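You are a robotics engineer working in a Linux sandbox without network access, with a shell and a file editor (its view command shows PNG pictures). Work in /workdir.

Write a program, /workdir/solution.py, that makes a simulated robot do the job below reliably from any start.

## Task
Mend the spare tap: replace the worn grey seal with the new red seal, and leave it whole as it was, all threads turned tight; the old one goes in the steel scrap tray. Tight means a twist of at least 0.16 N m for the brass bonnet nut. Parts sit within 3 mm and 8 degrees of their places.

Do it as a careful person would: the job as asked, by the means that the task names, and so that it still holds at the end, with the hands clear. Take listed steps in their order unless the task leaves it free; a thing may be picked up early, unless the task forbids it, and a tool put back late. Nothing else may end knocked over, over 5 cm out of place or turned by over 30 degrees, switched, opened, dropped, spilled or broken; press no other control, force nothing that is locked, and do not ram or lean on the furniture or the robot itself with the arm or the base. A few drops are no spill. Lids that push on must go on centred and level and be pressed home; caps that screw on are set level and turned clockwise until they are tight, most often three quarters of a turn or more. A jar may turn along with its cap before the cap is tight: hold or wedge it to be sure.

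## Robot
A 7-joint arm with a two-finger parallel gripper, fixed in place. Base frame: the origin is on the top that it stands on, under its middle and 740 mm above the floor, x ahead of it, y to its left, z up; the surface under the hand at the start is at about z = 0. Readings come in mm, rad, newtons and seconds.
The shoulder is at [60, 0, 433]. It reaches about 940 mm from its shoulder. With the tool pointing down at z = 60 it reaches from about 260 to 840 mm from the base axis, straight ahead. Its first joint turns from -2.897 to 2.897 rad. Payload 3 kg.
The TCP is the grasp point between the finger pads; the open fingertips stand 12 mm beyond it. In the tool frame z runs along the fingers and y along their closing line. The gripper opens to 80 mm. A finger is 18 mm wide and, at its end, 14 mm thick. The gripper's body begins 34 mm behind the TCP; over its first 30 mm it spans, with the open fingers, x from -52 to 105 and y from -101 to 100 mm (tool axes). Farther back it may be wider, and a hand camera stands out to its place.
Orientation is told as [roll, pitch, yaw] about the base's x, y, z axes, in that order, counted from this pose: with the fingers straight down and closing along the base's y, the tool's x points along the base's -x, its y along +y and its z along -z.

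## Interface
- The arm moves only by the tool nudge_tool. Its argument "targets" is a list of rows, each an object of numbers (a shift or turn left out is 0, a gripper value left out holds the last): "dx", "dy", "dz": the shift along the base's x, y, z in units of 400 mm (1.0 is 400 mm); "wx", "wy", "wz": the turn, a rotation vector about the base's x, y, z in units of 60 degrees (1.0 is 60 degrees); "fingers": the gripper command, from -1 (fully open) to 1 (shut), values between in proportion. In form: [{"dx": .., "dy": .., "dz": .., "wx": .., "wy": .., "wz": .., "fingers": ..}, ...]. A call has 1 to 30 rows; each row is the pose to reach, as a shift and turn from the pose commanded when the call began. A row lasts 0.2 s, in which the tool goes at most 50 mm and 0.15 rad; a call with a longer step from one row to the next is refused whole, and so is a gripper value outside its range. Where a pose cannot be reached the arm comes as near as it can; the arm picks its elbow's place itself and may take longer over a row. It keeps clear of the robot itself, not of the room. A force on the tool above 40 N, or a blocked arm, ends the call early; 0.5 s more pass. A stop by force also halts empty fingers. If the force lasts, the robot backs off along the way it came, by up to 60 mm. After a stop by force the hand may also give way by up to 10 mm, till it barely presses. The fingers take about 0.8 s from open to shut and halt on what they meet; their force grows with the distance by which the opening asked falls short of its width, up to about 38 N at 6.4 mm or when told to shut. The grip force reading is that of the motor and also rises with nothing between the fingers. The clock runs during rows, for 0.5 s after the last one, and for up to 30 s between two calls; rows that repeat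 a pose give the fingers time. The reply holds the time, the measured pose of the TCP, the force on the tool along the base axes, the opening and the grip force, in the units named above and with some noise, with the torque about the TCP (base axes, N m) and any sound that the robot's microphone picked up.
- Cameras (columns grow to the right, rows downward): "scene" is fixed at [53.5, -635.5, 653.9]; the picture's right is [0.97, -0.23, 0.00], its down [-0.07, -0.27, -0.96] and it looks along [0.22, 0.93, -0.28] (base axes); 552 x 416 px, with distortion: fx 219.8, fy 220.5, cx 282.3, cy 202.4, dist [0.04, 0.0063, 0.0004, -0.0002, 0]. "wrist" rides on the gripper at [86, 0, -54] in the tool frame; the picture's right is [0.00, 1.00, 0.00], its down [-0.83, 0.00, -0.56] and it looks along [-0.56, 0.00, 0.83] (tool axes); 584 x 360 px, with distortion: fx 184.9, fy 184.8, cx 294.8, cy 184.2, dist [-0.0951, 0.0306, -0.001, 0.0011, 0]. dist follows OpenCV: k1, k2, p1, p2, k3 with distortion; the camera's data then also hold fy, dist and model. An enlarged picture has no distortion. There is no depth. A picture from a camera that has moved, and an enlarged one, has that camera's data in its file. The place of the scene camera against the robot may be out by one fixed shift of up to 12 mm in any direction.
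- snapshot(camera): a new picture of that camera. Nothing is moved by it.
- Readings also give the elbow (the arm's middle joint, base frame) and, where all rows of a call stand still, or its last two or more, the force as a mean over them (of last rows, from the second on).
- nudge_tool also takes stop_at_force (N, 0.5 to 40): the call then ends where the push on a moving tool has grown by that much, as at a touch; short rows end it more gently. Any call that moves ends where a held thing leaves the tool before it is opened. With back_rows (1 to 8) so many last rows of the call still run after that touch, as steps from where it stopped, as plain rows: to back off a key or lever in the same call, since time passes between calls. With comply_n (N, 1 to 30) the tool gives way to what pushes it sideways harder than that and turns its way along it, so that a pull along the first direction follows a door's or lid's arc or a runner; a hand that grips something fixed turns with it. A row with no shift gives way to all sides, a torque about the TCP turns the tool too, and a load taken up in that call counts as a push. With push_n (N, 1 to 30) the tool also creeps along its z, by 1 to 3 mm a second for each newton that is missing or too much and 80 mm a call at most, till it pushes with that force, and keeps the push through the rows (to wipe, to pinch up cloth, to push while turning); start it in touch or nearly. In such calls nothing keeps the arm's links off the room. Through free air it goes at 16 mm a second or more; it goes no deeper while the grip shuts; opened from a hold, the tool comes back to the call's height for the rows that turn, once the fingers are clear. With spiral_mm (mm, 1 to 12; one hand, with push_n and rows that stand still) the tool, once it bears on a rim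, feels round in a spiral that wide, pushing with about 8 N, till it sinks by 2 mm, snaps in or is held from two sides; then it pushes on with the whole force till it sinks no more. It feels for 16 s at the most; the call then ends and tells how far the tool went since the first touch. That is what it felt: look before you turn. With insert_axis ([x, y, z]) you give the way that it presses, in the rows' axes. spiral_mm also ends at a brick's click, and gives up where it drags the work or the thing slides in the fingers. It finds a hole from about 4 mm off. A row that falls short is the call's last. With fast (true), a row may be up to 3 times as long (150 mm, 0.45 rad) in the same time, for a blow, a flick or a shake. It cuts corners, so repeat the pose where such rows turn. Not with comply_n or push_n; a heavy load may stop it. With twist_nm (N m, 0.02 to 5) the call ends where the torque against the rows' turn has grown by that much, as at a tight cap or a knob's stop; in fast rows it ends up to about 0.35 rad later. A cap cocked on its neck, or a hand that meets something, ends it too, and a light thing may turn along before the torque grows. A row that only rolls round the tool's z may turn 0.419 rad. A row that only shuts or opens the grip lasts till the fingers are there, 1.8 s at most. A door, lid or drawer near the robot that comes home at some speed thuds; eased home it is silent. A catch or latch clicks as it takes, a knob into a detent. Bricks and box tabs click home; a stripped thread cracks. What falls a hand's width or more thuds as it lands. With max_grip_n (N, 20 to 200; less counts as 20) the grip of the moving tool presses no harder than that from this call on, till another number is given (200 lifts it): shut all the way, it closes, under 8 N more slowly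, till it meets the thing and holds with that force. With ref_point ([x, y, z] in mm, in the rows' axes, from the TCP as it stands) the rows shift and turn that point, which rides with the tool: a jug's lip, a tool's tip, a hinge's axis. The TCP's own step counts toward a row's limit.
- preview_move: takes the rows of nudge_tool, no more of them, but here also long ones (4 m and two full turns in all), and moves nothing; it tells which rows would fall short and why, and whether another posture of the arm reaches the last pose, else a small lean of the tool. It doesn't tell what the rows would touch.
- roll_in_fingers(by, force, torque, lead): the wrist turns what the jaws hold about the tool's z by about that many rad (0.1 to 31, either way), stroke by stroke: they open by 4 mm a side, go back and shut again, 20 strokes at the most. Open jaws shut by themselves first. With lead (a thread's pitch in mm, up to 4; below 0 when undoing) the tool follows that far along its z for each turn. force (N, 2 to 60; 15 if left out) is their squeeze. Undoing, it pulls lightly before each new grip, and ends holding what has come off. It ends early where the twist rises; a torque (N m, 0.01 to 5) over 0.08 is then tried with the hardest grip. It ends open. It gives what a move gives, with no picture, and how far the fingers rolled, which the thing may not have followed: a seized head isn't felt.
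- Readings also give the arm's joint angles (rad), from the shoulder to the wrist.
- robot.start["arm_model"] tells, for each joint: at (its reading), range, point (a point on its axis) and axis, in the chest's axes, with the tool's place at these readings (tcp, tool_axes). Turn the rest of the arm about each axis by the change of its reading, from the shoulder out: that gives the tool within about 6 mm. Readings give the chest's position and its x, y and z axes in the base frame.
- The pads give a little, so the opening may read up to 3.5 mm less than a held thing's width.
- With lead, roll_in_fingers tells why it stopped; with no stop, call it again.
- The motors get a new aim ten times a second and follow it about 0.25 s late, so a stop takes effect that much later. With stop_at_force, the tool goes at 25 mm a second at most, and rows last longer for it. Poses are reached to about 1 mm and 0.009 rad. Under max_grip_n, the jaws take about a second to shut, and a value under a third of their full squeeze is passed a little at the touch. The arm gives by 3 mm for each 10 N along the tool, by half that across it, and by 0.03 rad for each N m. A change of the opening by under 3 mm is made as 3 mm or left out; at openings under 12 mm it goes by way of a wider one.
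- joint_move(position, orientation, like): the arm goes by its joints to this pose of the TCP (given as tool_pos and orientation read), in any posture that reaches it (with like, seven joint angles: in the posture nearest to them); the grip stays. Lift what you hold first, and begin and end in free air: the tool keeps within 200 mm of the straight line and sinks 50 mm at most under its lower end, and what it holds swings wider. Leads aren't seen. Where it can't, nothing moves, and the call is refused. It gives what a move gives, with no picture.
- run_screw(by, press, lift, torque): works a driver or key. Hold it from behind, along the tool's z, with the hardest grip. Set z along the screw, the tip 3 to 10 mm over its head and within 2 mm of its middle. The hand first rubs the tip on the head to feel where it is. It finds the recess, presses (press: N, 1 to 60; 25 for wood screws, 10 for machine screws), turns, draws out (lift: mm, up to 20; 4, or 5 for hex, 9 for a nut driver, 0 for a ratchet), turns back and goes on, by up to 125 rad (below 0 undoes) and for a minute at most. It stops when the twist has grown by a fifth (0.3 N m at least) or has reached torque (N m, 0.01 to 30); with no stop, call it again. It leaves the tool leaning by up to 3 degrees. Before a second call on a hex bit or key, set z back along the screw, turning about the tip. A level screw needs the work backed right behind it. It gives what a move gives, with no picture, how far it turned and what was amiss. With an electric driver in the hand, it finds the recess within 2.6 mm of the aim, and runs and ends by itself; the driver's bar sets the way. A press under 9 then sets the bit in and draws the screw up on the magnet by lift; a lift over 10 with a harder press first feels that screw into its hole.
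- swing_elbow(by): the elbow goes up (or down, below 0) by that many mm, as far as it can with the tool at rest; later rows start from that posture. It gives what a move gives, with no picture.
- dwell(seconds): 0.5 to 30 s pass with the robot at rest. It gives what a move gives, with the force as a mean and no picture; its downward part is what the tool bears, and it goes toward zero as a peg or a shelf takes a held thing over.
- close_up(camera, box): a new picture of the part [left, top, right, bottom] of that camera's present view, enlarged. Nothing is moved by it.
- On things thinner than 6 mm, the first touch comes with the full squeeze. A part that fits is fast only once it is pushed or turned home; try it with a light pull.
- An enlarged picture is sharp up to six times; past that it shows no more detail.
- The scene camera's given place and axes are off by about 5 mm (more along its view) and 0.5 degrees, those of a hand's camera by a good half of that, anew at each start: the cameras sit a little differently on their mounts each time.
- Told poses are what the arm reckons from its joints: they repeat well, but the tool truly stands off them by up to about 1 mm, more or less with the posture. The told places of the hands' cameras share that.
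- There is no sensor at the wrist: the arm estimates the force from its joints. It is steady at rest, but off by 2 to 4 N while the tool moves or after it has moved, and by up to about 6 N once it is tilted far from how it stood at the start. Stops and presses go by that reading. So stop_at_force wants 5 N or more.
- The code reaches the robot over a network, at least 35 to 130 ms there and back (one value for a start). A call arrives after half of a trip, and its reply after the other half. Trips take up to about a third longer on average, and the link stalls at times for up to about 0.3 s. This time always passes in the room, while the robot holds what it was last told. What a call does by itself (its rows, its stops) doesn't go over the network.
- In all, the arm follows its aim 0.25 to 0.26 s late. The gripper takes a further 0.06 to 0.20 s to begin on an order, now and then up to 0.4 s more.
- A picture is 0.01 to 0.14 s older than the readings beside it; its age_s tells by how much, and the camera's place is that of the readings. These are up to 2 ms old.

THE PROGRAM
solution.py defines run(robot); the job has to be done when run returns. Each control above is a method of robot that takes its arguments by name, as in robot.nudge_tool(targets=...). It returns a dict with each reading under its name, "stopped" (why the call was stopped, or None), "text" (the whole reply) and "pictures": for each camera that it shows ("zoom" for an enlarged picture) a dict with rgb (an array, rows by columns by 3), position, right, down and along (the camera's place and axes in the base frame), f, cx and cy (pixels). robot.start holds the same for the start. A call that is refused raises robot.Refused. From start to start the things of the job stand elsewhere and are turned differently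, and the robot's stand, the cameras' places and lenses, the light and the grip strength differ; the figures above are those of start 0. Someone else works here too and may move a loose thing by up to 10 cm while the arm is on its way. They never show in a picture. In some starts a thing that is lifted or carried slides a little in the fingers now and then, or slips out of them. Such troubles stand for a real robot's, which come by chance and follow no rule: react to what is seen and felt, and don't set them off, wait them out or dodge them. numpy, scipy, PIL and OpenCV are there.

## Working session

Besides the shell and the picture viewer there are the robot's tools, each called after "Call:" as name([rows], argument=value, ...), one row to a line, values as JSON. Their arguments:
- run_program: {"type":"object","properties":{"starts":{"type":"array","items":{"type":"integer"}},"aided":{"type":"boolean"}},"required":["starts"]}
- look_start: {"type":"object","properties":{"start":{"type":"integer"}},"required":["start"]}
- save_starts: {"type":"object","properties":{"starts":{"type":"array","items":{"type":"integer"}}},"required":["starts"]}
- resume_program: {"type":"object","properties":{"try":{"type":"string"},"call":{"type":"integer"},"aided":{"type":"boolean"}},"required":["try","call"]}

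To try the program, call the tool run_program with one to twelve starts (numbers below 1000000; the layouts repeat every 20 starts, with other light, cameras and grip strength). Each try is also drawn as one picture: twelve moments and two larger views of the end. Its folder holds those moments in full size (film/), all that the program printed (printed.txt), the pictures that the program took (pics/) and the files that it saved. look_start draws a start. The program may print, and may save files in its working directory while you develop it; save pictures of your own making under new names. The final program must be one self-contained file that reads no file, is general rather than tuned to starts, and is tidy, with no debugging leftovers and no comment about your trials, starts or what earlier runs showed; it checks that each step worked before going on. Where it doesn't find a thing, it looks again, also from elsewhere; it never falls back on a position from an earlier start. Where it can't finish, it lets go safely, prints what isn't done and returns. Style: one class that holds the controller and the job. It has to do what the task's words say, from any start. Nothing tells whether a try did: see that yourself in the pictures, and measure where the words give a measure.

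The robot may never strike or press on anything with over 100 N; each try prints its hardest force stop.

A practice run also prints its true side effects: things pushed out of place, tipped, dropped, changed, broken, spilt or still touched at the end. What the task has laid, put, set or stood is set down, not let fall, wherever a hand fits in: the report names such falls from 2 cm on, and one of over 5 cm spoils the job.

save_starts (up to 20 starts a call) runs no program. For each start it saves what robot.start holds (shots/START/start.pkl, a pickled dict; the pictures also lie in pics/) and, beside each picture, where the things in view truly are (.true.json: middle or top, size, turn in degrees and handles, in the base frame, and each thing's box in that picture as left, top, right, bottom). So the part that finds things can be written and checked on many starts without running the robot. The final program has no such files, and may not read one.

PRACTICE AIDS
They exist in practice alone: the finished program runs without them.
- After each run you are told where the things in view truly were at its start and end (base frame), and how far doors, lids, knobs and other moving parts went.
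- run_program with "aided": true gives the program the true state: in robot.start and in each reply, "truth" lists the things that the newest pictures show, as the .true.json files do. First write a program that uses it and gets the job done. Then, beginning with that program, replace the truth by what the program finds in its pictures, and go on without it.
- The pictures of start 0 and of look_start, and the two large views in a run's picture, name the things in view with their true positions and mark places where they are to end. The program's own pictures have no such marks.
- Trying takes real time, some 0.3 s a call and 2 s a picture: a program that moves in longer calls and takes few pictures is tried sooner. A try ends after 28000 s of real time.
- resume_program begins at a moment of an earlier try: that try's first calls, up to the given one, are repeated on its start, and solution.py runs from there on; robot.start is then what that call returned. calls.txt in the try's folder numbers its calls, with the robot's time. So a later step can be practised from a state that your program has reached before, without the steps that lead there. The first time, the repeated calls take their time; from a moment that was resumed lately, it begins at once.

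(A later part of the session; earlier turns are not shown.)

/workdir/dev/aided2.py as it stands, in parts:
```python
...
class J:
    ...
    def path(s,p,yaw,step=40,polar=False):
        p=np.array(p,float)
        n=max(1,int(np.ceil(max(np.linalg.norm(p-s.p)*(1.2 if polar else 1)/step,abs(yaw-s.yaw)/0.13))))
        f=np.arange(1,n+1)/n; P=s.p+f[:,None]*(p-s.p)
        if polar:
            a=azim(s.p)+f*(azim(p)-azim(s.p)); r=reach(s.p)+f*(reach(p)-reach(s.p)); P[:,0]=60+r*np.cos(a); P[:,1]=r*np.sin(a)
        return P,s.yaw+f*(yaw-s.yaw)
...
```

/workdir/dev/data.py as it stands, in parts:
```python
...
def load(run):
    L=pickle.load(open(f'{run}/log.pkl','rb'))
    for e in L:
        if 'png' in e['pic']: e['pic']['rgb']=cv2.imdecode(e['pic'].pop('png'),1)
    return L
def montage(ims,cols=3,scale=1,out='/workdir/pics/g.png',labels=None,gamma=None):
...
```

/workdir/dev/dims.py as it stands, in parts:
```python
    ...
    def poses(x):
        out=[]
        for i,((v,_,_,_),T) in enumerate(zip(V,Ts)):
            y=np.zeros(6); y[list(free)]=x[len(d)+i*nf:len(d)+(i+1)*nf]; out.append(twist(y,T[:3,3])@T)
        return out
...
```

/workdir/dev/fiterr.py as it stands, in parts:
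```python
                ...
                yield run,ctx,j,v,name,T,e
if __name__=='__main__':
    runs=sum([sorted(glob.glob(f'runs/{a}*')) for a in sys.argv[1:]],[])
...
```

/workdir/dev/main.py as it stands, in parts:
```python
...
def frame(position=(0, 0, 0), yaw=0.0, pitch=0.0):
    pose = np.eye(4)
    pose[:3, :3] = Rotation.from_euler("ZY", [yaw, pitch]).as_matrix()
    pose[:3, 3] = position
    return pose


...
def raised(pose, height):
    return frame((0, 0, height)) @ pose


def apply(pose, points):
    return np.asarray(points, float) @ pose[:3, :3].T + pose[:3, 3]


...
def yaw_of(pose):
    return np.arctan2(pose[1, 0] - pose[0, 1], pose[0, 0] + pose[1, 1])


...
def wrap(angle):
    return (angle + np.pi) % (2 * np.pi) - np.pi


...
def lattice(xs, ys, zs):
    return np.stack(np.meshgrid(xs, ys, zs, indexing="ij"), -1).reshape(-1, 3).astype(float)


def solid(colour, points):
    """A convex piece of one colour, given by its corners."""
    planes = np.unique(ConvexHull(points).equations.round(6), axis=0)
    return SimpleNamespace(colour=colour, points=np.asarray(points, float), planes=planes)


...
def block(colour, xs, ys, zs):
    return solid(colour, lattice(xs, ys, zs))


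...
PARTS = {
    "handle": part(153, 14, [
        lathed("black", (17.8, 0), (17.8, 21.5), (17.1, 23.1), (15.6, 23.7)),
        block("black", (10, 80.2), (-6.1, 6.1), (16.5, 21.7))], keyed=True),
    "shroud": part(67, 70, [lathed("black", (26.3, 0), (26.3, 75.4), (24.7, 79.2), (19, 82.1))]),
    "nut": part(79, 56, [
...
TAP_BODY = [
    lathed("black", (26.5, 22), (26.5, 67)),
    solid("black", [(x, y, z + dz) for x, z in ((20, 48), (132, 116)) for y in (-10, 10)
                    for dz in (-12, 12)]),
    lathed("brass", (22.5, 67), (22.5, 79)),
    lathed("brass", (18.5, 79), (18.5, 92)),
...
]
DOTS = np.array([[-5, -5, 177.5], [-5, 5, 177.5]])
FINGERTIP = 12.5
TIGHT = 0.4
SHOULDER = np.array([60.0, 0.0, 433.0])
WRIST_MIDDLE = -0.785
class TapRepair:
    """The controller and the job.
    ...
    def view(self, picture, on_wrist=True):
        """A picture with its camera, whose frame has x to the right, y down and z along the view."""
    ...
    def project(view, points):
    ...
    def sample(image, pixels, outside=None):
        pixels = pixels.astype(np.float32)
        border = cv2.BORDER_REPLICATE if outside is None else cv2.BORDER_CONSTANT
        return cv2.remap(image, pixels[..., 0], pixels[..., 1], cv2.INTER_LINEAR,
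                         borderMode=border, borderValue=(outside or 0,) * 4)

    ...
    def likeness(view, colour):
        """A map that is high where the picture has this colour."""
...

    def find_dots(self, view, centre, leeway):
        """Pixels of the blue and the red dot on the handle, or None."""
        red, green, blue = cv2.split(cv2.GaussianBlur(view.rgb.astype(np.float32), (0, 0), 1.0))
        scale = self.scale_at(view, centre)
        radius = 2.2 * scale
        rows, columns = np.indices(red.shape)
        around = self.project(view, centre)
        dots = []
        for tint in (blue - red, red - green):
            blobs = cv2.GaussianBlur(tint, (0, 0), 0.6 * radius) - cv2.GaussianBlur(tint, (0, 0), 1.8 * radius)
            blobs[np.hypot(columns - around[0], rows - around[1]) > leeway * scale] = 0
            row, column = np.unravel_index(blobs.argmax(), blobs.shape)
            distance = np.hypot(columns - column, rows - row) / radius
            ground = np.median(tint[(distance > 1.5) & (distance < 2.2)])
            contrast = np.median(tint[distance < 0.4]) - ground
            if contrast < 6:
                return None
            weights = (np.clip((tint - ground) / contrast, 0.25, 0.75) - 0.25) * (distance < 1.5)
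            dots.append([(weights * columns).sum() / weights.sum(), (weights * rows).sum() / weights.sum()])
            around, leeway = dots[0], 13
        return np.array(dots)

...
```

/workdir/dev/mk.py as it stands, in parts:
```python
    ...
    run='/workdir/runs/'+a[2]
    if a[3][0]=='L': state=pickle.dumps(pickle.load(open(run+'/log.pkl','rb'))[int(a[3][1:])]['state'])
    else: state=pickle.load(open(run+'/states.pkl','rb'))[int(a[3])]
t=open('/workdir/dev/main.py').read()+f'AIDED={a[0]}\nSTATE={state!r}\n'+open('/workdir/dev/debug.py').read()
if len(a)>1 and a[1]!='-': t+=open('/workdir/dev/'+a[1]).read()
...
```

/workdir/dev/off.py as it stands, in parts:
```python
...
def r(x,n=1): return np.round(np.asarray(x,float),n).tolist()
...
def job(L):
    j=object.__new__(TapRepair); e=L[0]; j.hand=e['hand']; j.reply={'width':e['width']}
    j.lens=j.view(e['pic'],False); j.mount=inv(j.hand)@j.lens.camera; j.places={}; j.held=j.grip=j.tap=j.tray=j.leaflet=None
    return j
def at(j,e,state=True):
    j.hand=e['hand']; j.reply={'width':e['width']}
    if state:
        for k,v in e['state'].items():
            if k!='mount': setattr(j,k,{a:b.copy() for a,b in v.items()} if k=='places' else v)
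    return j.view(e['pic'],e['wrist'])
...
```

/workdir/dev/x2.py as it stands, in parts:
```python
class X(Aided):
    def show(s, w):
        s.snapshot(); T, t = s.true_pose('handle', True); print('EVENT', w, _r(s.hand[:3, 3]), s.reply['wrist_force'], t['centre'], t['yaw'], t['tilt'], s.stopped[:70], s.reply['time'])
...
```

```bash
cd /workdir && grep -l "slipped" runs/*/trace.txt; for f in $(grep -l "slipped" runs/0{14,15,16,17,18,19}*/trace.txt); do echo "-- $f"; grep -B7 -m1 "slipped; looking" $f | cut -c1-150; done; grep -A12 "===== put_on new seal" runs/022_start107/trace.txt | cut -c1-140 | tail -7;  grep -hE "press_seal_home/push|put_on/push" runs/022_start107/trace.txt | awk '{print $2, $5, $9}' | tr -d '],' | awk '{if($1!=p) printf "\n%s ", $1; p=$1; printf "%s/%s ", $2,$3}'
```

```text
runs/019_start103/trace.txt
runs/019_start104/trace.txt
runs/020_start103/trace.txt
runs/021_start106/trace.txt
runs/022_start108/trace.txt
runs/022_start112/trace.txt
-- runs/019_start103/trace.txt
304 put_on/pick/reach_for/go/slide [185.8, -259.0, 45.5] F [1.2, -0.4, 2.4] w 36.0 0.1 q [0.01, 0.02, 0.69]
307 put_on/pick/reach_for/lower/slide [185.8, -259.2, 14.6] F [1.2, -0.3, 1.7] w 36.0 0.2 q [0.01, 0.02, 0.69]
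310 put_on/pick/reach_for/lower/slide [185.8, -259.1, 11.4] F [0.3, -1.1, 0.4] w 36.0 0.0 q [0.01, 0.02, 0.69] stopped in row 11: the force on the too
311 put_on/pick/reach_for/slide [186.7, -259.2, 12.3] F [0.0, -0.8, 0.2] w 36.0 0.1 q [0.01, 0.02, 0.69]
312 put_on/pick/close_on/fingers [186.5, -259.3, 12.3] F [0.8, -0.5, 0.5] w 29.0 0.1 q [0.02, 0.01, 0.69]
313 put_on/pick/close_on/fingers [186.5, -259.2, 12.3] F [0.9, -0.7, 0.7] w 25.8 4.8 q [0.02, 0.01, 0.69] stopped in row 1: the held thing left the to
314 put_on/pick/rise/go/slide [186.5, -259.1, 26.8] F [-0.2, 0.3, -0.7] w 25.8 5.1 q [0.02, 0.01, 0.69] stopped in row 1: the held thing left the tool
the new seal slipped; looking for it
-- runs/019_start104/trace.txt
   fit handle match 1.00 at [48.9, -626.1, -1.1] rel [-0.0, 0.5, -59.8] rot [0.0, 0.1] | err [1.1, 0.4, -1.1] yaw -0.4 truetilt 0
532 put_on/pick/reach_for/go/slide [48.5, -625.9, 58.7] F [0.9, 1.9, 1.7] w 58.2 0.1 q [-0.03, 0.06, -0.1]
534 put_on/pick/reach_for/slide [48.9, -625.8, 13.0] F [2.2, 0.1, 2.1] w 58.2 0.1 q [-0.03, 0.07, -0.11]
536 put_on/pick/close_on/fingers [48.9, -625.8, 13.0] F [2.1, 0.0, 2.2] w 35.4 30.9 q [-0.03, 0.07, -0.11]
536 put_on/pick/rise/go/slide [49.1, -625.7, 27.1] F [1.5, -0.9, -2.5] w 35.4 31.2 q [-0.03, 0.07, -0.11]
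   fit handle match 0.99 at [49.1, -625.7, 13.6] rel [-0.1, -0.0, -13.5] rot [0.2, -0.0] | err [0.6, 0.6, -0.4] yaw -0.2 truetilt 0
538 put_on/travel/go/slide [48.8, -625.7, 176.3] F [0.9, 1.3, -1.8] w 0.0 24.4 q [-0.04, 0.04, -0.09] heard: thud stopped in row 6: the held thing lef
the handle slipped; looking for it
306 put_on/pick/reach_for/lower/slide [332.5, -209.2, 15.4] F [0.0, -0.7, 0.0] w 36.0 0.1 q [0.11, 0.29, -0.27]
308 put_on/pick/reach_for/lower/slide [332.7, -209.1, 12.1] F [0.3, -0.1, 0.4] w 36.0 0.0 q [0.11, 0.29, -0.27] stopped in row 8: the force 
309 put_on/pick/reach_for/slide [331.3, -209.9, 13.1] F [-0.5, 0.4, -0.4] w 36.0 0.0 q [0.1, 0.3, -0.27]
310 put_on/pick/close_on/fingers [331.6, -209.9, 13.3] F [-0.2, 0.2, 0.1] w 25.4 6.8 q [0.1, 0.3, -0.27]
310 put_on/pick/rise/go/slide [332.4, -209.0, 27.4] F [-0.5, -0.4, -0.8] w 25.4 6.1 q [0.1, 0.3, -0.27]
   fit new seal match 0.86 at [332.3, -209.7, 14.1] rel [0.4, -0.6, -13.3] rot [-101.3, 0.2] | err [-0.7, -0.1, -0.5] yaw -1.0 truetilt 0
312 put_on/travel/go/slide [332.1, -209.1, 136.2] F [-0.1, -0.9, -1.8] w 25.4 6.7 q [-0.09, 0.3, -0.23]

put_on/press_seal_home/push 129.3/3.7 127.7/4.9 127.2/9.2 125.3/10.1 124.6/12.3 122.5/11.8 120.5/11.6 117.7/8.6 115.7/9.7 114.5/10.3 
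put_on/push 135.8/2.2 135.8/5.0 135.8/7.3 135.6/9.5 135.3/8.8 134.4/9.3 134.3/11.1 134.3/13.1 134.3/16.9 134.3/19.0 134.3/21.6 134.2/23.4 134.2/25.9 134.2/28.4 141.2/0.5 141.2/3.2 141.2/5.9 137.8/3.1 137.8/5.6 137.7/8.2 137.5/10.8 137.5/12.8 137.4/14.8 136.7/15.1 grep: runs/014*/trace.txt: No such file or directory
```

```bash
cd /workdir && cat > dev/surv.py <<'E'
from off import *
import glob,os,pickle
def surveys():
    """one survey per start: (name, job, calibrated wide views, truth)"""
    f='/workdir/dev/surv.pkl'; C=pickle.load(open(f,'rb')) if os.path.exists(f) else {}
    for run in sorted(glob.glob('/workdir/runs/*/log.pkl')):
        run=os.path.dirname(run); st=int(run.split('start')[1]); n=int(os.path.basename(run)[:3])
        if n<19 or st in C or os.path.getsize(run+'/log.pkl')<2e6: continue
        L=load(run); S=[e for e in L if e['tag'] in('survey/snapshot','survey/look_round/snapshot')]
        later=[e for e in L if e['state'].get('heading') is not None]
        if len(S)<4 or not later: continue
        j=job(L); st8=later[0]['state']; j.mount=st8['mount']; j.tap=st8['tap']
        V=[at(j,e,False) for e in S]; T={}
        for e in L[:L.index(later[0])+1] if False else L[:[id(x) for x in L].index(id(later[0]))+1]:
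            for t in e['truth'] or []: T[t['name']]=t
        C[st]=(j.mount,j.tap,j.lens,V,T)
    pickle.dump(C,open(f,'wb'))
    for st,(mount,tap,lens,V,T) in sorted(C.items()):
        j=object.__new__(TapRepair); j.mount,j.tap,j.lens=mount,tap,lens; j.places={n:raised(tap,s.seat) for n,s in PARTS.items() if n!='new seal'}; j.held=j.grip=j.tray=j.leaflet=None
        for v in V: v.maps={}
        yield st,j,V,T
if __name__=='__main__':
    ims=[];lab=[]
    for st,j,V,T in surveys():
        g=np.arange(-450,451,3.); P=lattice(g+j.tap[0,3],g+j.tap[1,3],[0]).reshape(len(g),len(g),3)
        best=np.full(P.shape[:2],-9.); im=np.zeros(P.shape,np.uint8)
        for v in V:
            px=j.project(v,P); d=(P-v.camera[:3,3]); q=(d@v.hand[:3,0])/norm(d,axis=2); q=-abs(d@v.hand[:3,1])/norm(d,axis=2)*0.5-q
            ok=(px[...,0]>0)&(px[...,0]<583)&(px[...,1]>0)&(px[...,1]<340)&(apply(inv(v.camera),P)[...,2]>50); q=np.where(ok,-np.abs(px[...,1]-150)/150-np.abs(px[...,0]-292)/292,-9)
            m=q>best; best[m]=q[m]; im[m]=j.sample(v.rgb,px)[m]
        ims.append(im); lab.append(st)
    print(lab); montage(ims[:12],4,1.2,labels=lab)
E
./p dev/surv.py
```

```text
[101, 102, 103, 104, 105, 106, 107, 108, 109, 110, 111, 112]
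```

View /workdir/pics/g.png

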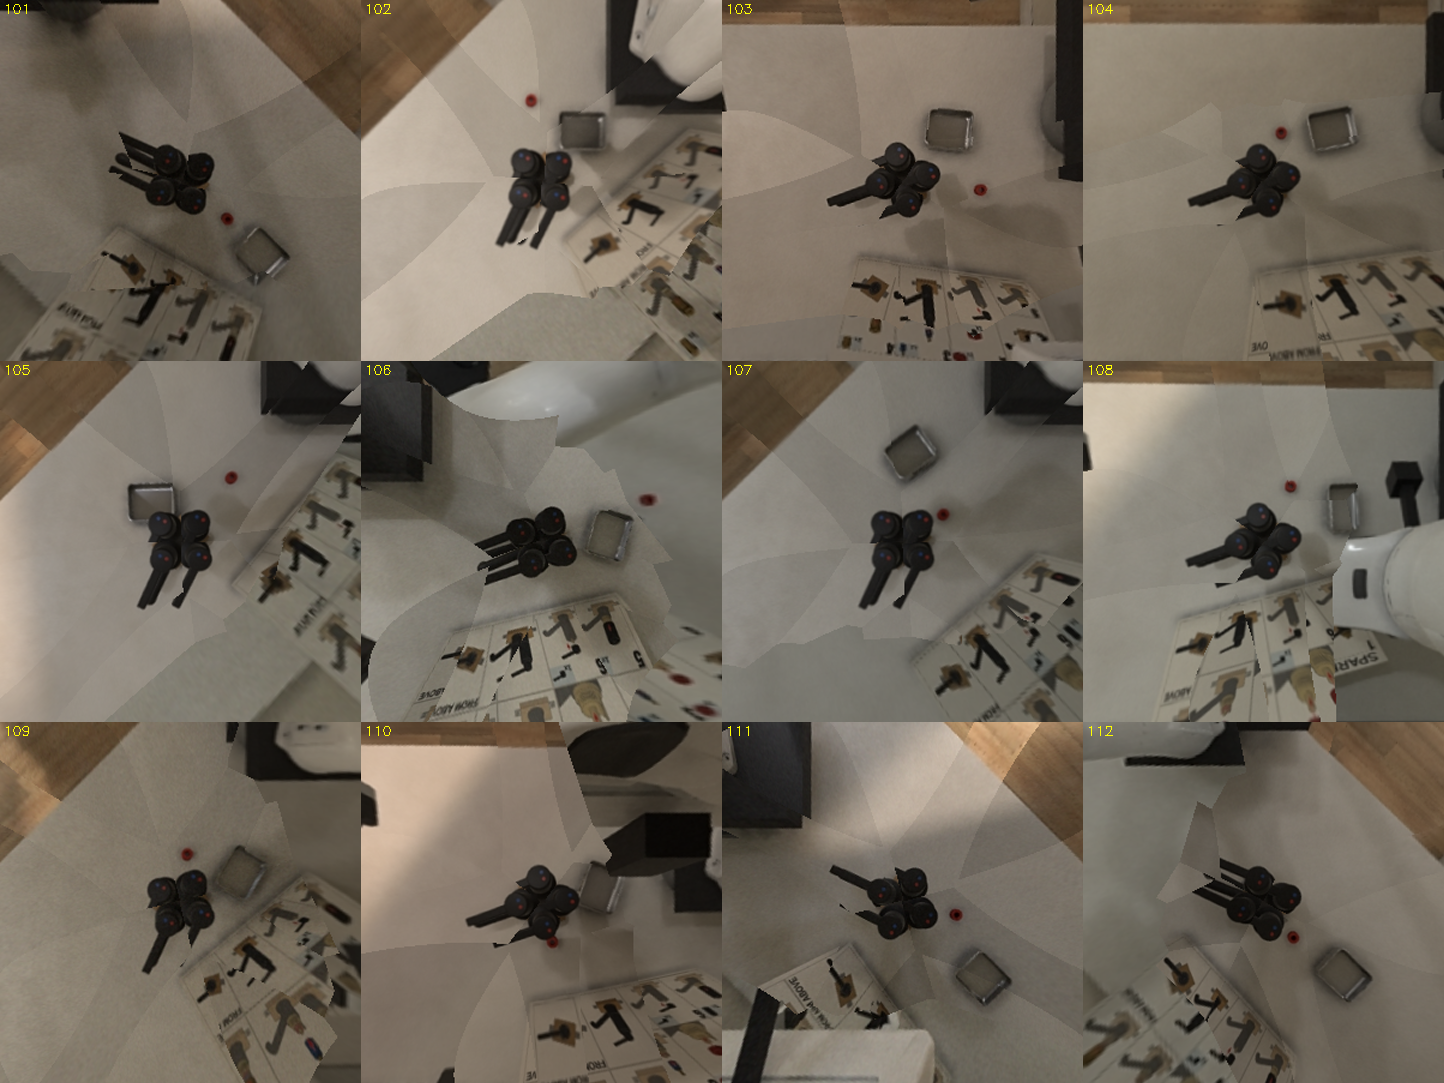

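```bash
cd /workdir && python3 - <<'E'
s=open('dev/main.py').read()
new='''    def in_picture(self, view, points):
        pixels = self.project(view, points)
        ahead = apply(inv(view.camera), points)[..., 2] > 0.3 * norm(points - view.camera[:3, 3], axis=-1)
        return ahead & ((pixels > 1) & (pixels < np.array(view.rgb.shape[1::-1]) - 2)).all(-1)

    def tap_evidence(self, view, spots):
        """For each spot, how much the picture shows a black column of the tap's size on a wooden block there."""
        away = spots - view.camera[:3, 3] * [1, 1, 0]
        away /= norm(away, axis=-1, keepdims=True) + 1e-6
        side = np.cross(away, [0, 0, 1])

        def read(colour, *offsets):
            points = [spots + a * away + b * side + [0, 0, z] for a, b, z in offsets]
            return np.sort([self.sample(self.likeness(view, colour), self.project(view, p)) for p in points], 0)

        column = read("black", (-14, 0, 35), (0, -13, 70), (0, 13, 70), (0, -13, 130), (0, 13, 130), (0, 0, 166))
        around = read("black", (0, -43, 75), (0, 43, 75), (0, -43, 135), (0, 43, 135), (35, 0, 195), (-55, 0, 10))
        wood = read("brass", *[(36 * np.cos(a), 36 * np.sin(a), 20) for a in np.linspace(1.4, 4.9, 7)])[-3]
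        table = read("brass", *[(105 * np.cos(a), 105 * np.sin(a), 0) for a in np.linspace(1.4, 4.9, 7)])[3]
        evidence = np.clip((column[:2].mean(0) - around[-3:].mean(0)) / 0.25, -0.4, 1)
        evidence += np.clip((wood - table) / 0.08, 0, 1) * np.clip(evidence, 0, 1)
        return evidence * self.in_picture(view, spots) * self.in_picture(view, spots + [0, 0, 170])

'''
i=s.index('    def find_dots(')
s=s[:i]+new+s[i:]
open('dev/main.py','w').write(s)
E
cat > dev/t2.py <<'E'
from off import *
import pickle,json,glob,time
def starts():
    for d in sorted(glob.glob('/workdir/shots/*'),key=lambda x:int(x.split('/')[-1])):
        st=pickle.load(open(d+'/start.pkl','rb')); T={}
        for f in glob.glob(d+'/pics/*.true.json'):
            for t in json.load(open(f))['things']: T[t['name']]=t
        class R: start=st
        yield int(d.split('/')[-1]),TapRepair(R),st,T
if __name__=='__main__':
  for n,j,st,T in starts():
    V=[j.view(st['pictures']['scene'],False),j.lens]; g=np.arange(-800,801,5.); G=lattice(g,g,[0]).reshape(len(g),len(g),3); t0=time.time()
    rr=np.hypot(G[...,0]-60,G[...,1]); ok=(rr>250)&(rr<760)
    E=[j.tap_evidence(v,G)*ok for v in V]; c=np.array(T['black shroud']['centre'][:2]) if 'black shroud' in T else np.array([0,0]); d=norm(G[...,:2]-c,axis=2); o=[]
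    for e in E+[E[0]+E[1]]:
        e=cv2.GaussianBlur(e,(0,0),1); k=np.unravel_index(e.argmax(),e.shape); o.append(f"near {e[d<25].max():.2f} far {e[d>60].max():.2f} err {d[k]:4.0f}")
    print(n,' | '.join(o),round(time.time()-t0,1))
E
./p dev/t2.py
```

```text
0 near 1.86 far 0.91 err   10 | near 1.87 far 0.79 err   10 | near 3.74 far 0.51 err   10 0.4
1 near 1.94 far 1.08 err   14 | near 1.77 far 0.19 err    7 | near 3.65 far 0.98 err   10 0.3
2 near 1.33 far 0.24 err   21 | near 1.07 far 0.04 err   17 | near 2.07 far 0.21 err    7 0.3
3 near 1.58 far 0.17 err   11 | near 1.97 far 0.11 err    5 | near 3.52 far 0.16 err   11 0.3
4 near 1.03 far 0.73 err    7 | near 1.96 far 0.21 err    5 | near 2.86 far 0.73 err    0 0.3
5 near 1.86 far 0.68 err   13 | near 1.90 far 0.10 err    7 | near 3.71 far 0.68 err    9 0.3
6 near 1.86 far 1.82 err   45 | near 0.00 far 0.13 err  375 | near 1.86 far 1.82 err   45 0.4
7 near 1.94 far 0.16 err   16 | near 1.49 far 0.08 err   13 | near 3.35 far 0.16 err    9 0.4
8 near 0.75 far 0.41 err   16 | near 1.43 far 0.15 err   11 | near 1.30 far 0.13 err   16 0.4
9 near 1.93 far 0.21 err   18 | near 1.93 far 0.73 err   13 | near 3.84 far 0.33 err   18 0.4
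10 near 0.86 far 0.27 err   10 | near 1.93 far 0.21 err   11 | near 2.73 far 0.27 err    7 0.4
11 near 1.48 far 0.10 err   12 | near 1.89 far 0.16 err    2 | near 3.05 far 0.04 err    6 0.4
12 near 1.90 far 0.46 err   14 | near 1.90 far 0.31 err    6 | near 3.52 far 0.25 err    7 0.4
13 near 1.94 far 0.18 err   21 | near 1.83 far 0.21 err    7 | near 3.39 far 0.02 err    7 0.4
14 near 1.45 far 0.51 err    5 | near 1.97 far 0.39 err    5 | near 3.33 far 0.51 err    0 0.3
15 near 1.91 far 1.02 err   35 | near 1.20 far 0.42 err   14 | near 2.67 far 0.69 err   10 0.3
16 near 1.76 far 0.33 err   12 | near 1.98 far 0.23 err    8 | near 3.69 far 0.22 err   12 0.3
17 near 1.88 far 0.11 err   10 | near 1.96 far 0.38 err   10 | near 3.77 far 0.03 err   10 0.3
18 near 1.45 far 0.39 err   21 | near 1.91 far 0.24 err   11 | near 3.27 far 0.36 err   21 0.3
19 near 1.15 far 0.38 err   14 | near 1.94 far 0.11 err    7 | near 3.07 far 0.38 err   11 0.3
```

```bash
cd /workdir && cat > dev/t1.py <<'E'
from surv import *
ims=[];lab=[]
for st,j,V,T in surveys():
    if st in (108,111,106):
        for v in V: ims.append(v.rgb); lab.append(f"{st} {r(v.camera[:3,3],0)}")
montage(ims,4,0.66,labels=lab,gamma=0.8)
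E
./p dev/t1.py
```

```text
(no output)
```

View /workdir/pics/g.png

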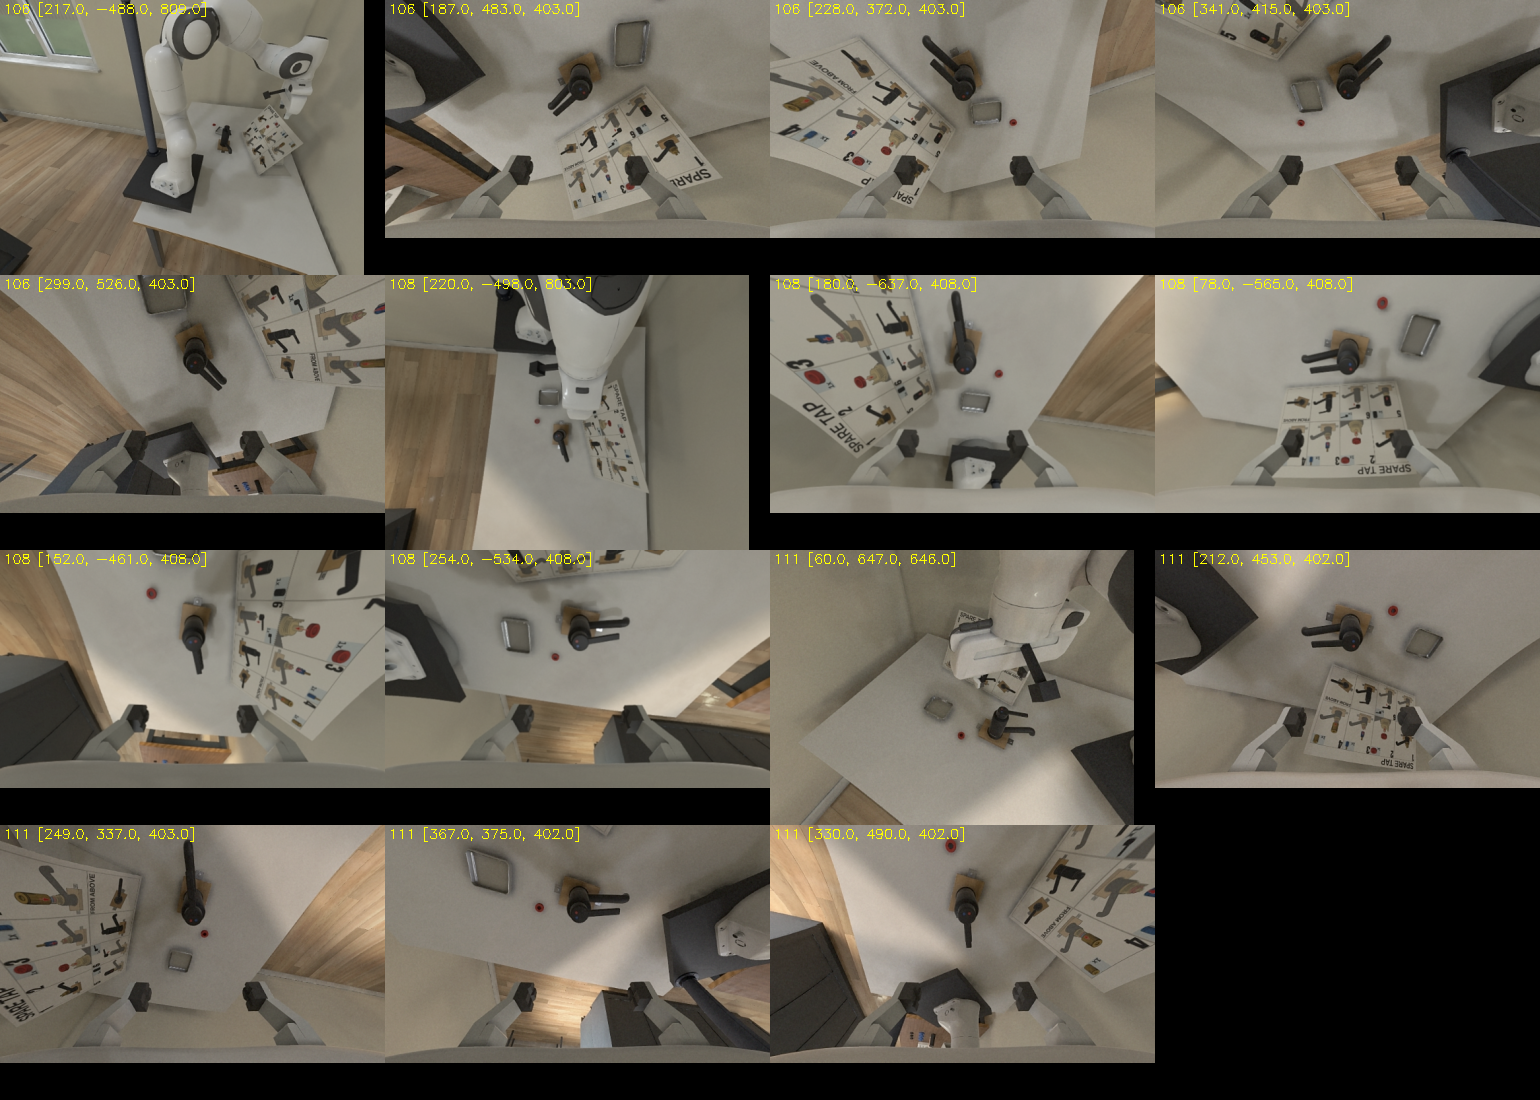

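```bash
cd /workdir && rm dev/surv.pkl && sed -i "s/S=\[e for e in L if e\['tag'\] in('survey\/snapshot','survey\/look_round\/snapshot')\]/S=[e for e in L if e['tag'] in('survey\/snapshot','survey\/look_round\/snapshot') and e['wrist']]/" dev/surv.py && python3 - <<'E'
s=open('dev/main.py').read()
s=s.replace('''DOTS = np.array''','''WOODEN_BLOCK = solid("brass", apply(frame(yaw=-0.35), lattice((-68, 68), (-36, 36), (0, 22))))
LEAFLET = solid("white", [(x, y, z) for x in (-215, 215) for y, z in ((0, 0), (96, 265), (193, 0))])
TRAY = block("grey", (-55, 55), (-45, 45), (0, 22))
STAND = [block("black", (-200, 150), (-130, 210), (0, 100)), block("white", (-60, 160), (-100, 100), (100, 480))]
DOTS = np.array''')
new='''    def solids(self, without=()):
        """All that is known to stand on the table, as pieces with their poses."""
        things = [("stand", STAND, frame()), ("tap", TAP_BODY + [WOODEN_BLOCK], self.tap),
                  ("leaflet", [LEAFLET], self.leaflet), ("tray", [TRAY], self.tray)]
        things += [(name, PARTS[name].pieces, place) for name, place in self.places.items()]
        return [(piece, pose) for name, pieces, pose in things if pose is not None and name not in without
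                for piece in pieces]

    @staticmethod
    def gripper_solids(view):
        fingers = [solid("black", [(x, side * (view.width / 2 + y), z) for x in (-9, 9)
                                   for y, z in ((0, -FINGERTIP), (14, -FINGERTIP), (0, 14), (22, 14))])
                   for side in (-1, 1)]
        links = [block("grey", (-14, 14), side * np.array([view.width / 2 + 8, 100]), (12, 34)) for side in (-1, 1)]
        return [(piece, view.hand) for piece in fingers + links + [block("grey", (-22, 22), (-100, 100), (33.5, 50))]]

    @staticmethod
    def ground(centre, reach, z):
        """A level square grid of points."""
        steps = np.arange(-reach, reach + 1, GRID)
        return lattice(centre[0] + steps, centre[1] + steps, [z]).reshape(len(steps), len(steps), 3)

    def in_sight(self, view, grid, without=()):
        """Which points of a level grid the picture shows with nothing known in front of them."""
        eye, corner = view.camera[:3, 3], grid[0, 0]
        hidden = np.zeros(grid.shape[:2], np.uint8)
        held = [(piece, view.hand @ self.grip) for piece in PARTS[self.held].pieces] if self.held else []
        for piece, pose in self.solids(without) + self.gripper_solids(view) + held:
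            rays = apply(pose, piece.points) - eye
            shadow = eye + rays * (corner[2] - eye[2]) / np.minimum(rays[:, 2:], -10)
            cv2.fillConvexPoly(hidden, cv2.convexHull(((shadow - corner)[:, 1::-1] / GRID).astype(np.int32)), 1)
        return self.in_picture(view, grid) & (cv2.dilate(hidden, np.ones((5, 5))) == 0)

    def find_leaflet(self, views):
        """Leans a sheet of the leaflet's size so that it takes in most of the print that the pictures show."""
        across, along = np.meshgrid(np.linspace(-1.7, 1.7, 110), np.linspace(-1.0, 0.25, 42))
        local = np.c_[across.ravel(), along.ravel(), np.ones(across.size)]
        eyes, rays, inks = [], [], []
        for view in views:
            eye, ray = view.camera[:3, 3], local @ view.camera[:3, :3].T
            darkness = self.likeness(view, "black")
            marks = cv2.morphologyEx(darkness, cv2.MORPH_TOPHAT, np.ones((15, 15))) > 0.09
            ink = self.sample(cv2.blur(cv2.dilate(marks.astype(np.float32), np.ones((7, 7))), (7, 7)),
                              self.project(view, eye + 100 * ray)[None])[0]
            table = eye - ray * eye[2] / np.minimum(ray[:, 2:], -0.01)
            keep = self.in_picture(view, eye + 100 * ray) & (norm(table - self.tap[:3, 3], axis=1) > 90)
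            eyes.append(np.tile(eye, (keep.sum(), 1))), rays.append(ray[keep]), inks.append(ink[keep] - 0.25)
        eyes, rays, inks = map(np.concatenate, (eyes, rays, inks))

        def cover(yaw, distance):
            face = frame(self.tap[:3, 3], yaw) @ frame((0, distance, 0))
            origin, ray = apply(inv(face), eyes), rays @ face[:3, :3]
            normal = np.array([0, 265, -96])
            x, _, z = (origin - ray * ((origin @ normal) / np.maximum(ray @ normal, 1e-6))[:, None]).T
            on = (z > 0) & (z < 265) & (abs(x) < 600)
            sums = np.convolve(np.bincount((x[on] / 10 + 60).astype(int), inks[on], 120), np.ones(41), "same")
            return sums.max(), yaw, distance, face @ frame((10 * sums.argmax() - 595, 0, 0))

        def best(yaws, distances):
            return max((cover(yaw, distance) for yaw in yaws for distance in distances), key=lambda found: found[0])

        _, yaw, distance, _ = best(np.arange(0, 6.28, 0.14), range(50, 400, 20))
        amount, _, _, face = best(yaw + np.linspace(-0.14, 0.14, 11), distance + np.linspace(-20, 20, 9))
        self.amount = amount
        self.leaflet = face

    def spot_tray(self, views, centre, reach):
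        """The tray's pose from its rim, or None."""
        grid = self.ground(centre, reach, 20)
        total = count = 0
        for view in views:
            darkness = self.sample(self.likeness(view, "black"), self.project(view, grid))
            edges = np.minimum(cv2.morphologyEx(darkness, cv2.MORPH_GRADIENT, np.ones((3, 3))) / 0.15, 1)
            seen = self.in_sight(view, grid, ["tray"])
            total, count = total + edges * seen, count + seen
        edges = (total / np.maximum(count, 0.5)).astype(np.float32)
        patch = self.ground((0, 0), 90, 0)
        best = 0, None
        for yaw in np.arange(0, np.pi, 0.1):
            outside = (abs(apply(frame(yaw=-yaw), patch))[..., :2] - [55, 45]).max(-1)
            rim, clear = (outside > -7) & (outside < 0), (outside > 10) & (outside < 22) | (outside < -24)
            match = cv2.filter2D(edges, -1, rim / rim.sum() - clear / clear.sum(), borderType=cv2.BORDER_CONSTANT)
            if match.max() > best[0]:
                best = match.max(), frame([*grid.reshape(-1, 3)[match.argmax(), :2], 0], yaw)
        self.amount = best[0]
        return best[1]

    def map_table(self, views):
        """Notes for each place how far it is from the table's edge and from unknown things."""
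        grid = self.ground(self.tap[:2, 3], 600, 0)
        near = norm(grid - self.tap[:3, 3], axis=-1) < 200
        odd = count = 0
        for view in views:
            seen = self.in_sight(view, grid)
            wood, darkness = (self.sample(self.likeness(view, colour), self.project(view, grid))
                              for colour in ("brass", "black"))
            strange = (wood > np.median(wood[seen & near]) + 0.085) | (darkness > np.median(darkness[seen & near]) + 0.25)
            odd, count = odd + (strange & seen), count + seen
        off = cv2.morphologyEx((odd > 0.5 * count).astype(np.uint8), cv2.MORPH_OPEN, np.ones((15, 15)))
        self.table = SimpleNamespace(corner=grid[0, 0], margin=GRID * cv2.distanceTransform(1 - off, cv2.DIST_L2, 5))

    def table_margin(self, points):
        cells = (np.atleast_2d(points) - self.table.corner)[..., 1::-1] / GRID
        return self.sample(self.table.margin, cells.reshape(-1, cells.shape[-2], 2), outside=0).reshape(np.shape(points)[:-1])

'''
i=s.index('    def tap_evidence(')
s=s[:i]+new+s[i:]
s=s.replace('FINGERTIP = 12.5\n','FINGERTIP = 12.5\nGRID = 3\n')
open('dev/main.py','w').write(s)
E
cat > dev/t3.py <<'E'
from surv import *
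import time
ims=[];lab=[]
for st,j,V,T in surveys():
    t0=time.time(); j.find_leaflet(V); a=j.amount; L=T.get('leaflet'); t1=time.time()
    F=frame([*L['centre'][:2],0],np.radians(L['yaw']))@frame([0,-96.5,0])
    if apply(inv(F),j.tap[:3,3])[1]>96: F=F@frame([0,193,0],np.pi)
    D=inv(F)@j.leaflet; o=f"{st} leaf {a:.0f} err {r(D[:2,3],0)} {np.degrees(yaw_of(D)):.1f} tap@{r(apply(inv(F),j.tap[:3,3])[:2],0)}"
    j.tray=j.spot_tray(V,j.tap[:2,3],450); t=T['scrap']; o+=f" tray {j.amount:.2f} err {r(j.tray[:2,3]-t['top'][:2],0)} {np.degrees(wrap(2*(yaw_of(j.tray)-np.radians(t['yaw']))))/2:.0f} d {norm(j.tray[:2,3]-j.tap[:2,3]):.0f}"
    j.map_table(V); ims.append(np.minimum(j.table.margin,255)); lab.append(st)
    print(o,round(t1-t0,1),round(time.time()-t1,1))
montage(ims[:12],6,0.5,labels=lab)
E
./p dev/t3.py
```

```text
101 leaf 466 err [-15.0, -1.0] -6.8 tap@[130.0, -174.0] tray 0.42 err [0.0, 1.0] 1 d 261 0.3 0.4
102 leaf 262 err [-11.0, 20.0] 0.8 tap@[147.0, -147.0] tray 0.46 err [-1.0, -0.0] 3 d 151 0.3 0.4
103 leaf 393 err [18.0, 24.0] 7.5 tap@[123.0, -199.0] tray 0.52 err [8.0, -1.0] 88 d 157 0.3 0.4
104 leaf 275 err [-15.0, -11.0] -0.5 tap@[159.0, -222.0] tray 0.48 err [11.0, -5.0] -90 d 194 0.3 0.4
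105 leaf 277 err [-5.0, -10.0] -0.7 tap@[208.0, -163.0] tray 0.63 err [-2.0, -0.0] -0 d 116 0.3 0.4
106 leaf 538 err [37.0, 10.0] 9.6 tap@[-61.0, -164.0] tray 0.36 err [-1.0, -0.0] -3 d 160 0.3 0.4
107 leaf 331 err [27.0, 30.0] 12.1 tap@[17.0, -238.0] tray 0.56 err [10.0, 1.0] 87 d 202 0.3 0.4
108 leaf 416 err [25.0, 7.0] 7.6 tap@[-43.0, -128.0] tray 0.50 err [1.0, -0.0] -3 d 213 0.3 0.4
109 leaf 373 err [1.0, 19.0] 2.8 tap@[84.0, -142.0] tray 0.33 err [-0.0, -1.0] -1 d 160 0.3 0.4
110 leaf 300 err [4.0, 26.0] 6.8 tap@[131.0, -236.0] tray 0.55 err [-1.0, -1.0] -1 d 143 0.3 0.4
111 leaf 477 err [-11.0, -9.0] -1.0 tap@[211.0, -163.0] tray 0.46 err [1.0, 0.0] 1 d 261 0.3 0.4
112 leaf 362 err [-8.0, -10.0] 1.0 tap@[130.0, -197.0] tray 0.43 err [-2.0, 0.0] 1 d 259 0.3 0.4
```

View /workdir/pics/g.png

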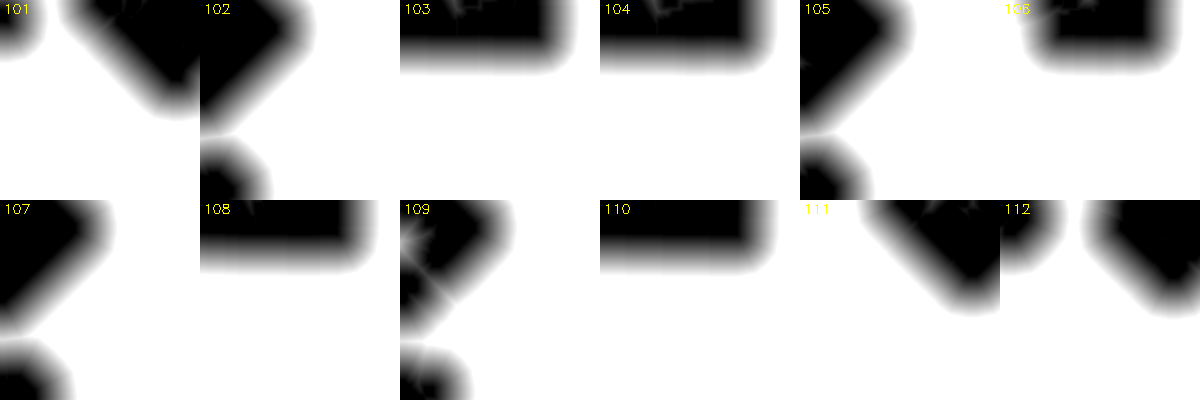

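```bash
cd /workdir && cat > dev/t1.py <<'E'
from surv import *
ims=[];lab=[]
for st,j,V,T in surveys():
    if st in (103,104,107,109):
        t=T['scrap']; F=frame([*t['top'][:2],0],np.radians(t['yaw'])); print(t,T.get('steel scrap tray'))
        g=apply(F,lattice(np.arange(-80,80,.8),np.arange(-80,80,.8),[22])).reshape(200,200,3)
        for v in V:
            im=j.sample(v.rgb,j.project(v,g),0).copy(); cv2.rectangle(im,(int(35/.8),int(25/.8)),(int(125/.8),int(135/.8)),(0,255,0),1); ims.append(im); lab.append(st)
montage(ims,8,1,labels=lab,gamma=0.8)
E
./p dev/t1.py
```

```text
{'name': 'scrap', 'top': [43.0, -341.0, 4.0], 'size': [104.0, 84.0], 'yaw': -96.0} {'name': 'steel scrap tray', 'centre': [43.0, -341.0, 11.0], 'size': [110.0, 90.0, 22.0], 'yaw': -96.0, 'tilt': 0, 'foot_top_z': [0.0, 22.0]}
{'name': 'scrap', 'top': [43.0, -337.0, 4.0], 'size': [104.0, 84.0], 'yaw': 101.0} {'name': 'steel scrap tray', 'centre': [43.0, -337.0, 11.0], 'size': [110.0, 90.0, 22.0], 'yaw': 101.0, 'tilt': 0, 'foot_top_z': [0.0, 22.0]}
{'name': 'scrap', 'top': [189.0, -291.0, 4.0], 'size': [104.0, 84.0], 'yaw': 127.0} {'name': 'steel scrap tray', 'centre': [189.0, -291.0, 11.0], 'size': [110.0, 90.0, 22.0], 'yaw': 127.0, 'tilt': 0, 'foot_top_z': [0.0, 22.0]}
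{'name': 'scrap', 'top': [402.0, -92.0, 4.0], 'size': [104.0, 84.0], 'yaw': -30.0} {'name': 'steel scrap tray', 'centre': [402.0, -92.0, 11.0], 'size': [110.0, 90.0, 22.0], 'yaw': -30.0, 'tilt': 0, 'foot_top_z': [0.0, 22.0]}
```

View /workdir/pics/g.png

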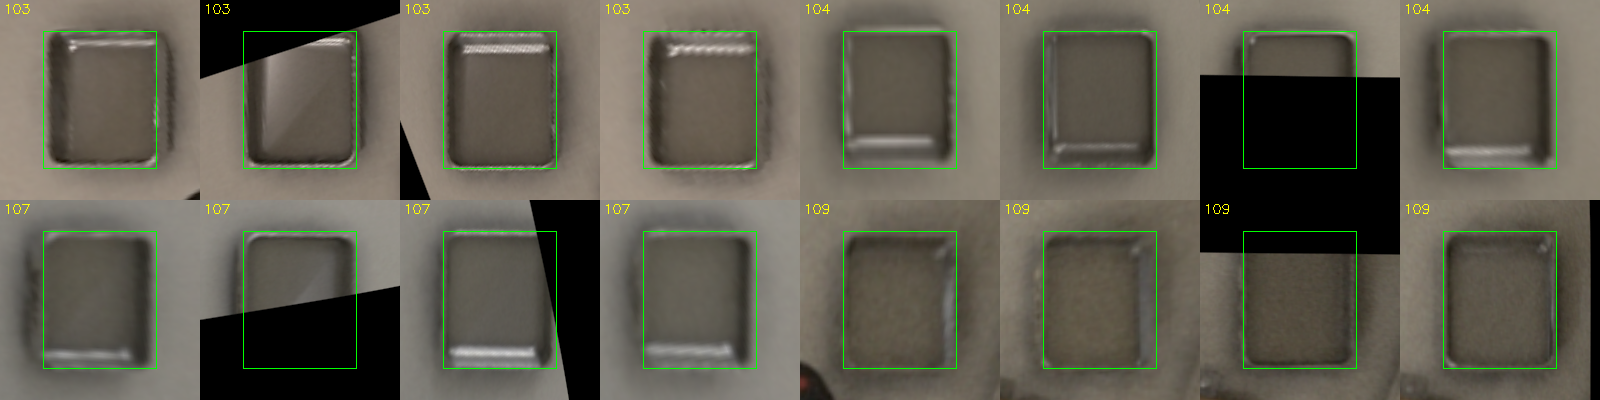

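```bash
cd /workdir && python3 - <<'E'
s=open('dev/main.py').read()
a=s.index('        def cover(yaw, distance):'); b=s.index('    def map_table')
s=s[:a]+'''        def cover(face):
            origin, ray = apply(inv(face), eyes), rays @ face[:3, :3]
            normal = np.array([0, 265, -96])
            x, _, z = (origin - ray * ((origin @ normal) / np.maximum(ray @ normal, 1e-6))[:, None]).T
            on = (z > 0) & (z < 265) & (abs(x) < 600)
            sums = np.convolve(np.bincount((x[on] / 10 + 60).astype(int), inks[on], 120), np.ones(41), "same")
            return sums.max(), face @ frame((10 * sums.argmax() - 595, 0, 0))

        sheet = lattice(np.linspace(-180, 180, 60), [0], np.linspace(15, 240, 36)) @ [[1, 0, 0], [0, 1, 0], [0, 0.362, 1]]
        prints = [cv2.GaussianBlur(darkness, (0, 0), 1.5) - cv2.GaussianBlur(darkness, (0, 0), 7)
                  for darkness in (self.likeness(view, "black") for view in views)]

        def agreement(face):
            points = apply(face, sheet)[None]
            values = np.array([self.sample(image, self.project(view, points)) * self.in_picture(view, points)
                               for view, image in zip(views, prints)])
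            return (values.sum(0) ** 2 - (values**2).sum(0)).sum()

        faces = [frame(self.tap[:3, 3], yaw) @ frame((0, distance, 0))
                 for yaw in np.arange(0, 6.28, 0.12) for distance in range(50, 400, 18)]
        amount, face = max(map(cover, faces), key=lambda found: found[0])
        if amount > 60:
            faces = [face @ frame((0, shift, 0), turn) for shift in range(-60, 61, 6) for turn in np.arange(-9, 10) * 0.035]
            self.leaflet = cover(max(faces, key=agreement))[1]
        self.amount = amount

    def spot_tray(self, views, centre, reach):
        """The tray's pose from its outline, or None."""
        grid = self.ground(centre, reach, ZT)
        total = count = 0
        for view in views:
            seen = self.in_sight(view, grid, ["tray"])
            darkness = self.sample(self.likeness(view, "black"), self.project(view, grid))
            darkness = cv2.morphologyEx(darkness, cv2.MORPH_CLOSE, np.ones((5, 5)))
            slope = np.dstack(np.gradient(darkness))
            slope /= np.maximum(norm(slope, axis=-1, keepdims=True), SAT)
            total, count = total + slope * seen[..., None], count + seen[..., None]
        slope = (total / np.maximum(count, 0.5)).astype(np.float32)
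        patch = self.ground((0, 0), 72, 0)
        best = 0.0, None
        for yaw in np.arange(0, np.pi, 0.1):
            outside = (abs(apply(frame(yaw=-yaw), patch))[..., :2] - [55, 45]).max(-1)
            rim = np.dstack(np.gradient(-np.tanh(outside / 3)))
            match = sum(cv2.filter2D(slope[..., k], -1, rim[..., k], borderType=cv2.BORDER_CONSTANT)
                        for k in range(2)) / norm(rim, axis=-1).sum()
            if match.max() > best[0]:
                best = match.max(), frame([*grid.reshape(-1, 3)[match.argmax(), :2], 0], yaw)
        self.amount = best[0]
        return best[1]

'''+s[b:]
s=s.replace('GRID = 3\n','GRID = 3\nZT = 16\nSAT = 0.02\n')
open('dev/main.py','w').write(s)
E
./p dev/t3.py; cat > dev/t1.py <<'E'
from surv import *
S=list(surveys())
for st,j,V,T in S: j.find_leaflet(V)
for M.ZT in (12,17,22):
  for M.SAT in (0.015,0.03,0.05):
    o=[];sc=[];fa=[]
    for st,j,V,T in S:
        t=T['scrap']; j.tray=None
        for VV in [V]:
            p=j.spot_tray(VV,j.tap[:2,3],450); o.append(f"{norm(p[:2,3]-t['top'][:2]):.0f}/{abs(np.degrees(wrap(2*(yaw_of(p)-np.radians(t['yaw']))))/2):.0f}"); sc.append(j.amount)
        j.places['x']=None; del j.places['x']; keep=j.solids; j.solids=lambda w=(): keep(w)+[(TRAY,p)]; j.spot_tray(V,j.tap[:2,3],450); fa.append(j.amount); del j.solids
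    print(M.ZT,M.SAT,*o,'min',round(min(sc),2),'false',round(max(fa),2))
E
./p dev/t1.py
```

```text
101 leaf 458 err [-7.0, 15.0] -1.2 tap@[130.0, -174.0] tray 0.50 err [3.0, 1.0] 1 d 263 0.8 0.5
102 leaf 254 err [-6.0, 19.0] 1.4 tap@[147.0, -147.0] tray 0.62 err [-1.0, 3.0] 3 d 153 0.8 0.5
103 leaf 390 err [-1.0, 21.0] 0.1 tap@[123.0, -199.0] tray 0.68 err [5.0, -7.0] 88 d 155 0.8 0.5
104 leaf 272 err [-8.0, 21.0] -0.1 tap@[159.0, -222.0] tray 0.66 err [8.0, -5.0] -90 d 196 0.8 0.5
105 leaf 270 err [-11.0, 17.0] 0.3 tap@[208.0, -163.0] tray 0.54 err [-2.0, -6.0] -0 d 119 0.8 0.5
106 leaf 534 err [5.0, 17.0] 1.6 tap@[-61.0, -164.0] tray 0.51 err [23.0, -6.0] -89 d 153 0.8 0.5
107 leaf 324 err [7.0, 24.0] 1.1 tap@[17.0, -238.0] tray 0.74 err [10.0, 1.0] 87 d 202 0.7 0.5
108 leaf 412 err [14.0, 13.0] 1.6 tap@[-43.0, -128.0] tray 0.53 err [1.0, -15.0] -3 d 199 0.8 0.5
109 leaf 364 err [-14.0, 17.0] -2.6 tap@[84.0, -142.0] tray 0.53 err [-9.0, 8.0] 87 d 172 0.8 0.5
110 leaf 296 err [-10.0, 23.0] 0.8 tap@[131.0, -236.0] tray 0.49 err [-4.0, -13.0] -1 d 132 0.8 0.5
111 leaf 476 err [-9.0, 24.0] -2.9 tap@[211.0, -163.0] tray 0.52 err [-14.0, -24.0] 87 d 233 0.8 0.5
112 leaf 348 err [-5.0, 13.0] 3.7 tap@[130.0, -197.0] tray 0.53 err [1.0, 3.0] 1 d 263 0.8 0.5
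12 0.015 22/87 7/83 7/86 8/90 10/0 23/89 7/87 12/3 17/87 11/1 25/87 14/87 min 0.54 false 0.49
12 0.03 8/1 5/3 7/86 8/90 7/0 11/89 7/87 12/3 13/87 11/1 7/1 3/1 min 0.43 false 0.41
12 0.05 8/1 5/3 7/86 8/90 4/0 11/89 7/87 6/3 13/87 14/1 7/1 3/1 min 0.32 false 0.28
17 0.015 3/1 3/3 9/88 9/90 10/0 23/89 10/87 15/3 15/87 14/1 28/87 3/1 min 0.52 false 0.49
17 0.03 3/1 3/3 9/88 9/90 4/0 11/89 10/87 3/3 11/87 14/1 4/1 2/1 min 0.41 false 0.4
17 0.05 3/1 3/3 11/88 12/90 4/0 10/89 10/87 3/3 3/1 5/1 4/1 2/1 min 0.32 false 0.3
22 0.015 2/1 3/3 11/86 12/90 6/0 24/89 13/87 19/3 15/87 14/6 29/87 33/87 min 0.5 false 0.48
22 0.03 5/1 3/3 11/86 12/90 6/0 10/89 13/87 3/3 5/7 5/1 6/1 8/1 min 0.42 false 0.4
22 0.05 5/1 3/3 11/88 12/90 6/0 7/89 13/87 3/3 6/1 5/1 6/1 8/1 min 0.31 false 0.3
```

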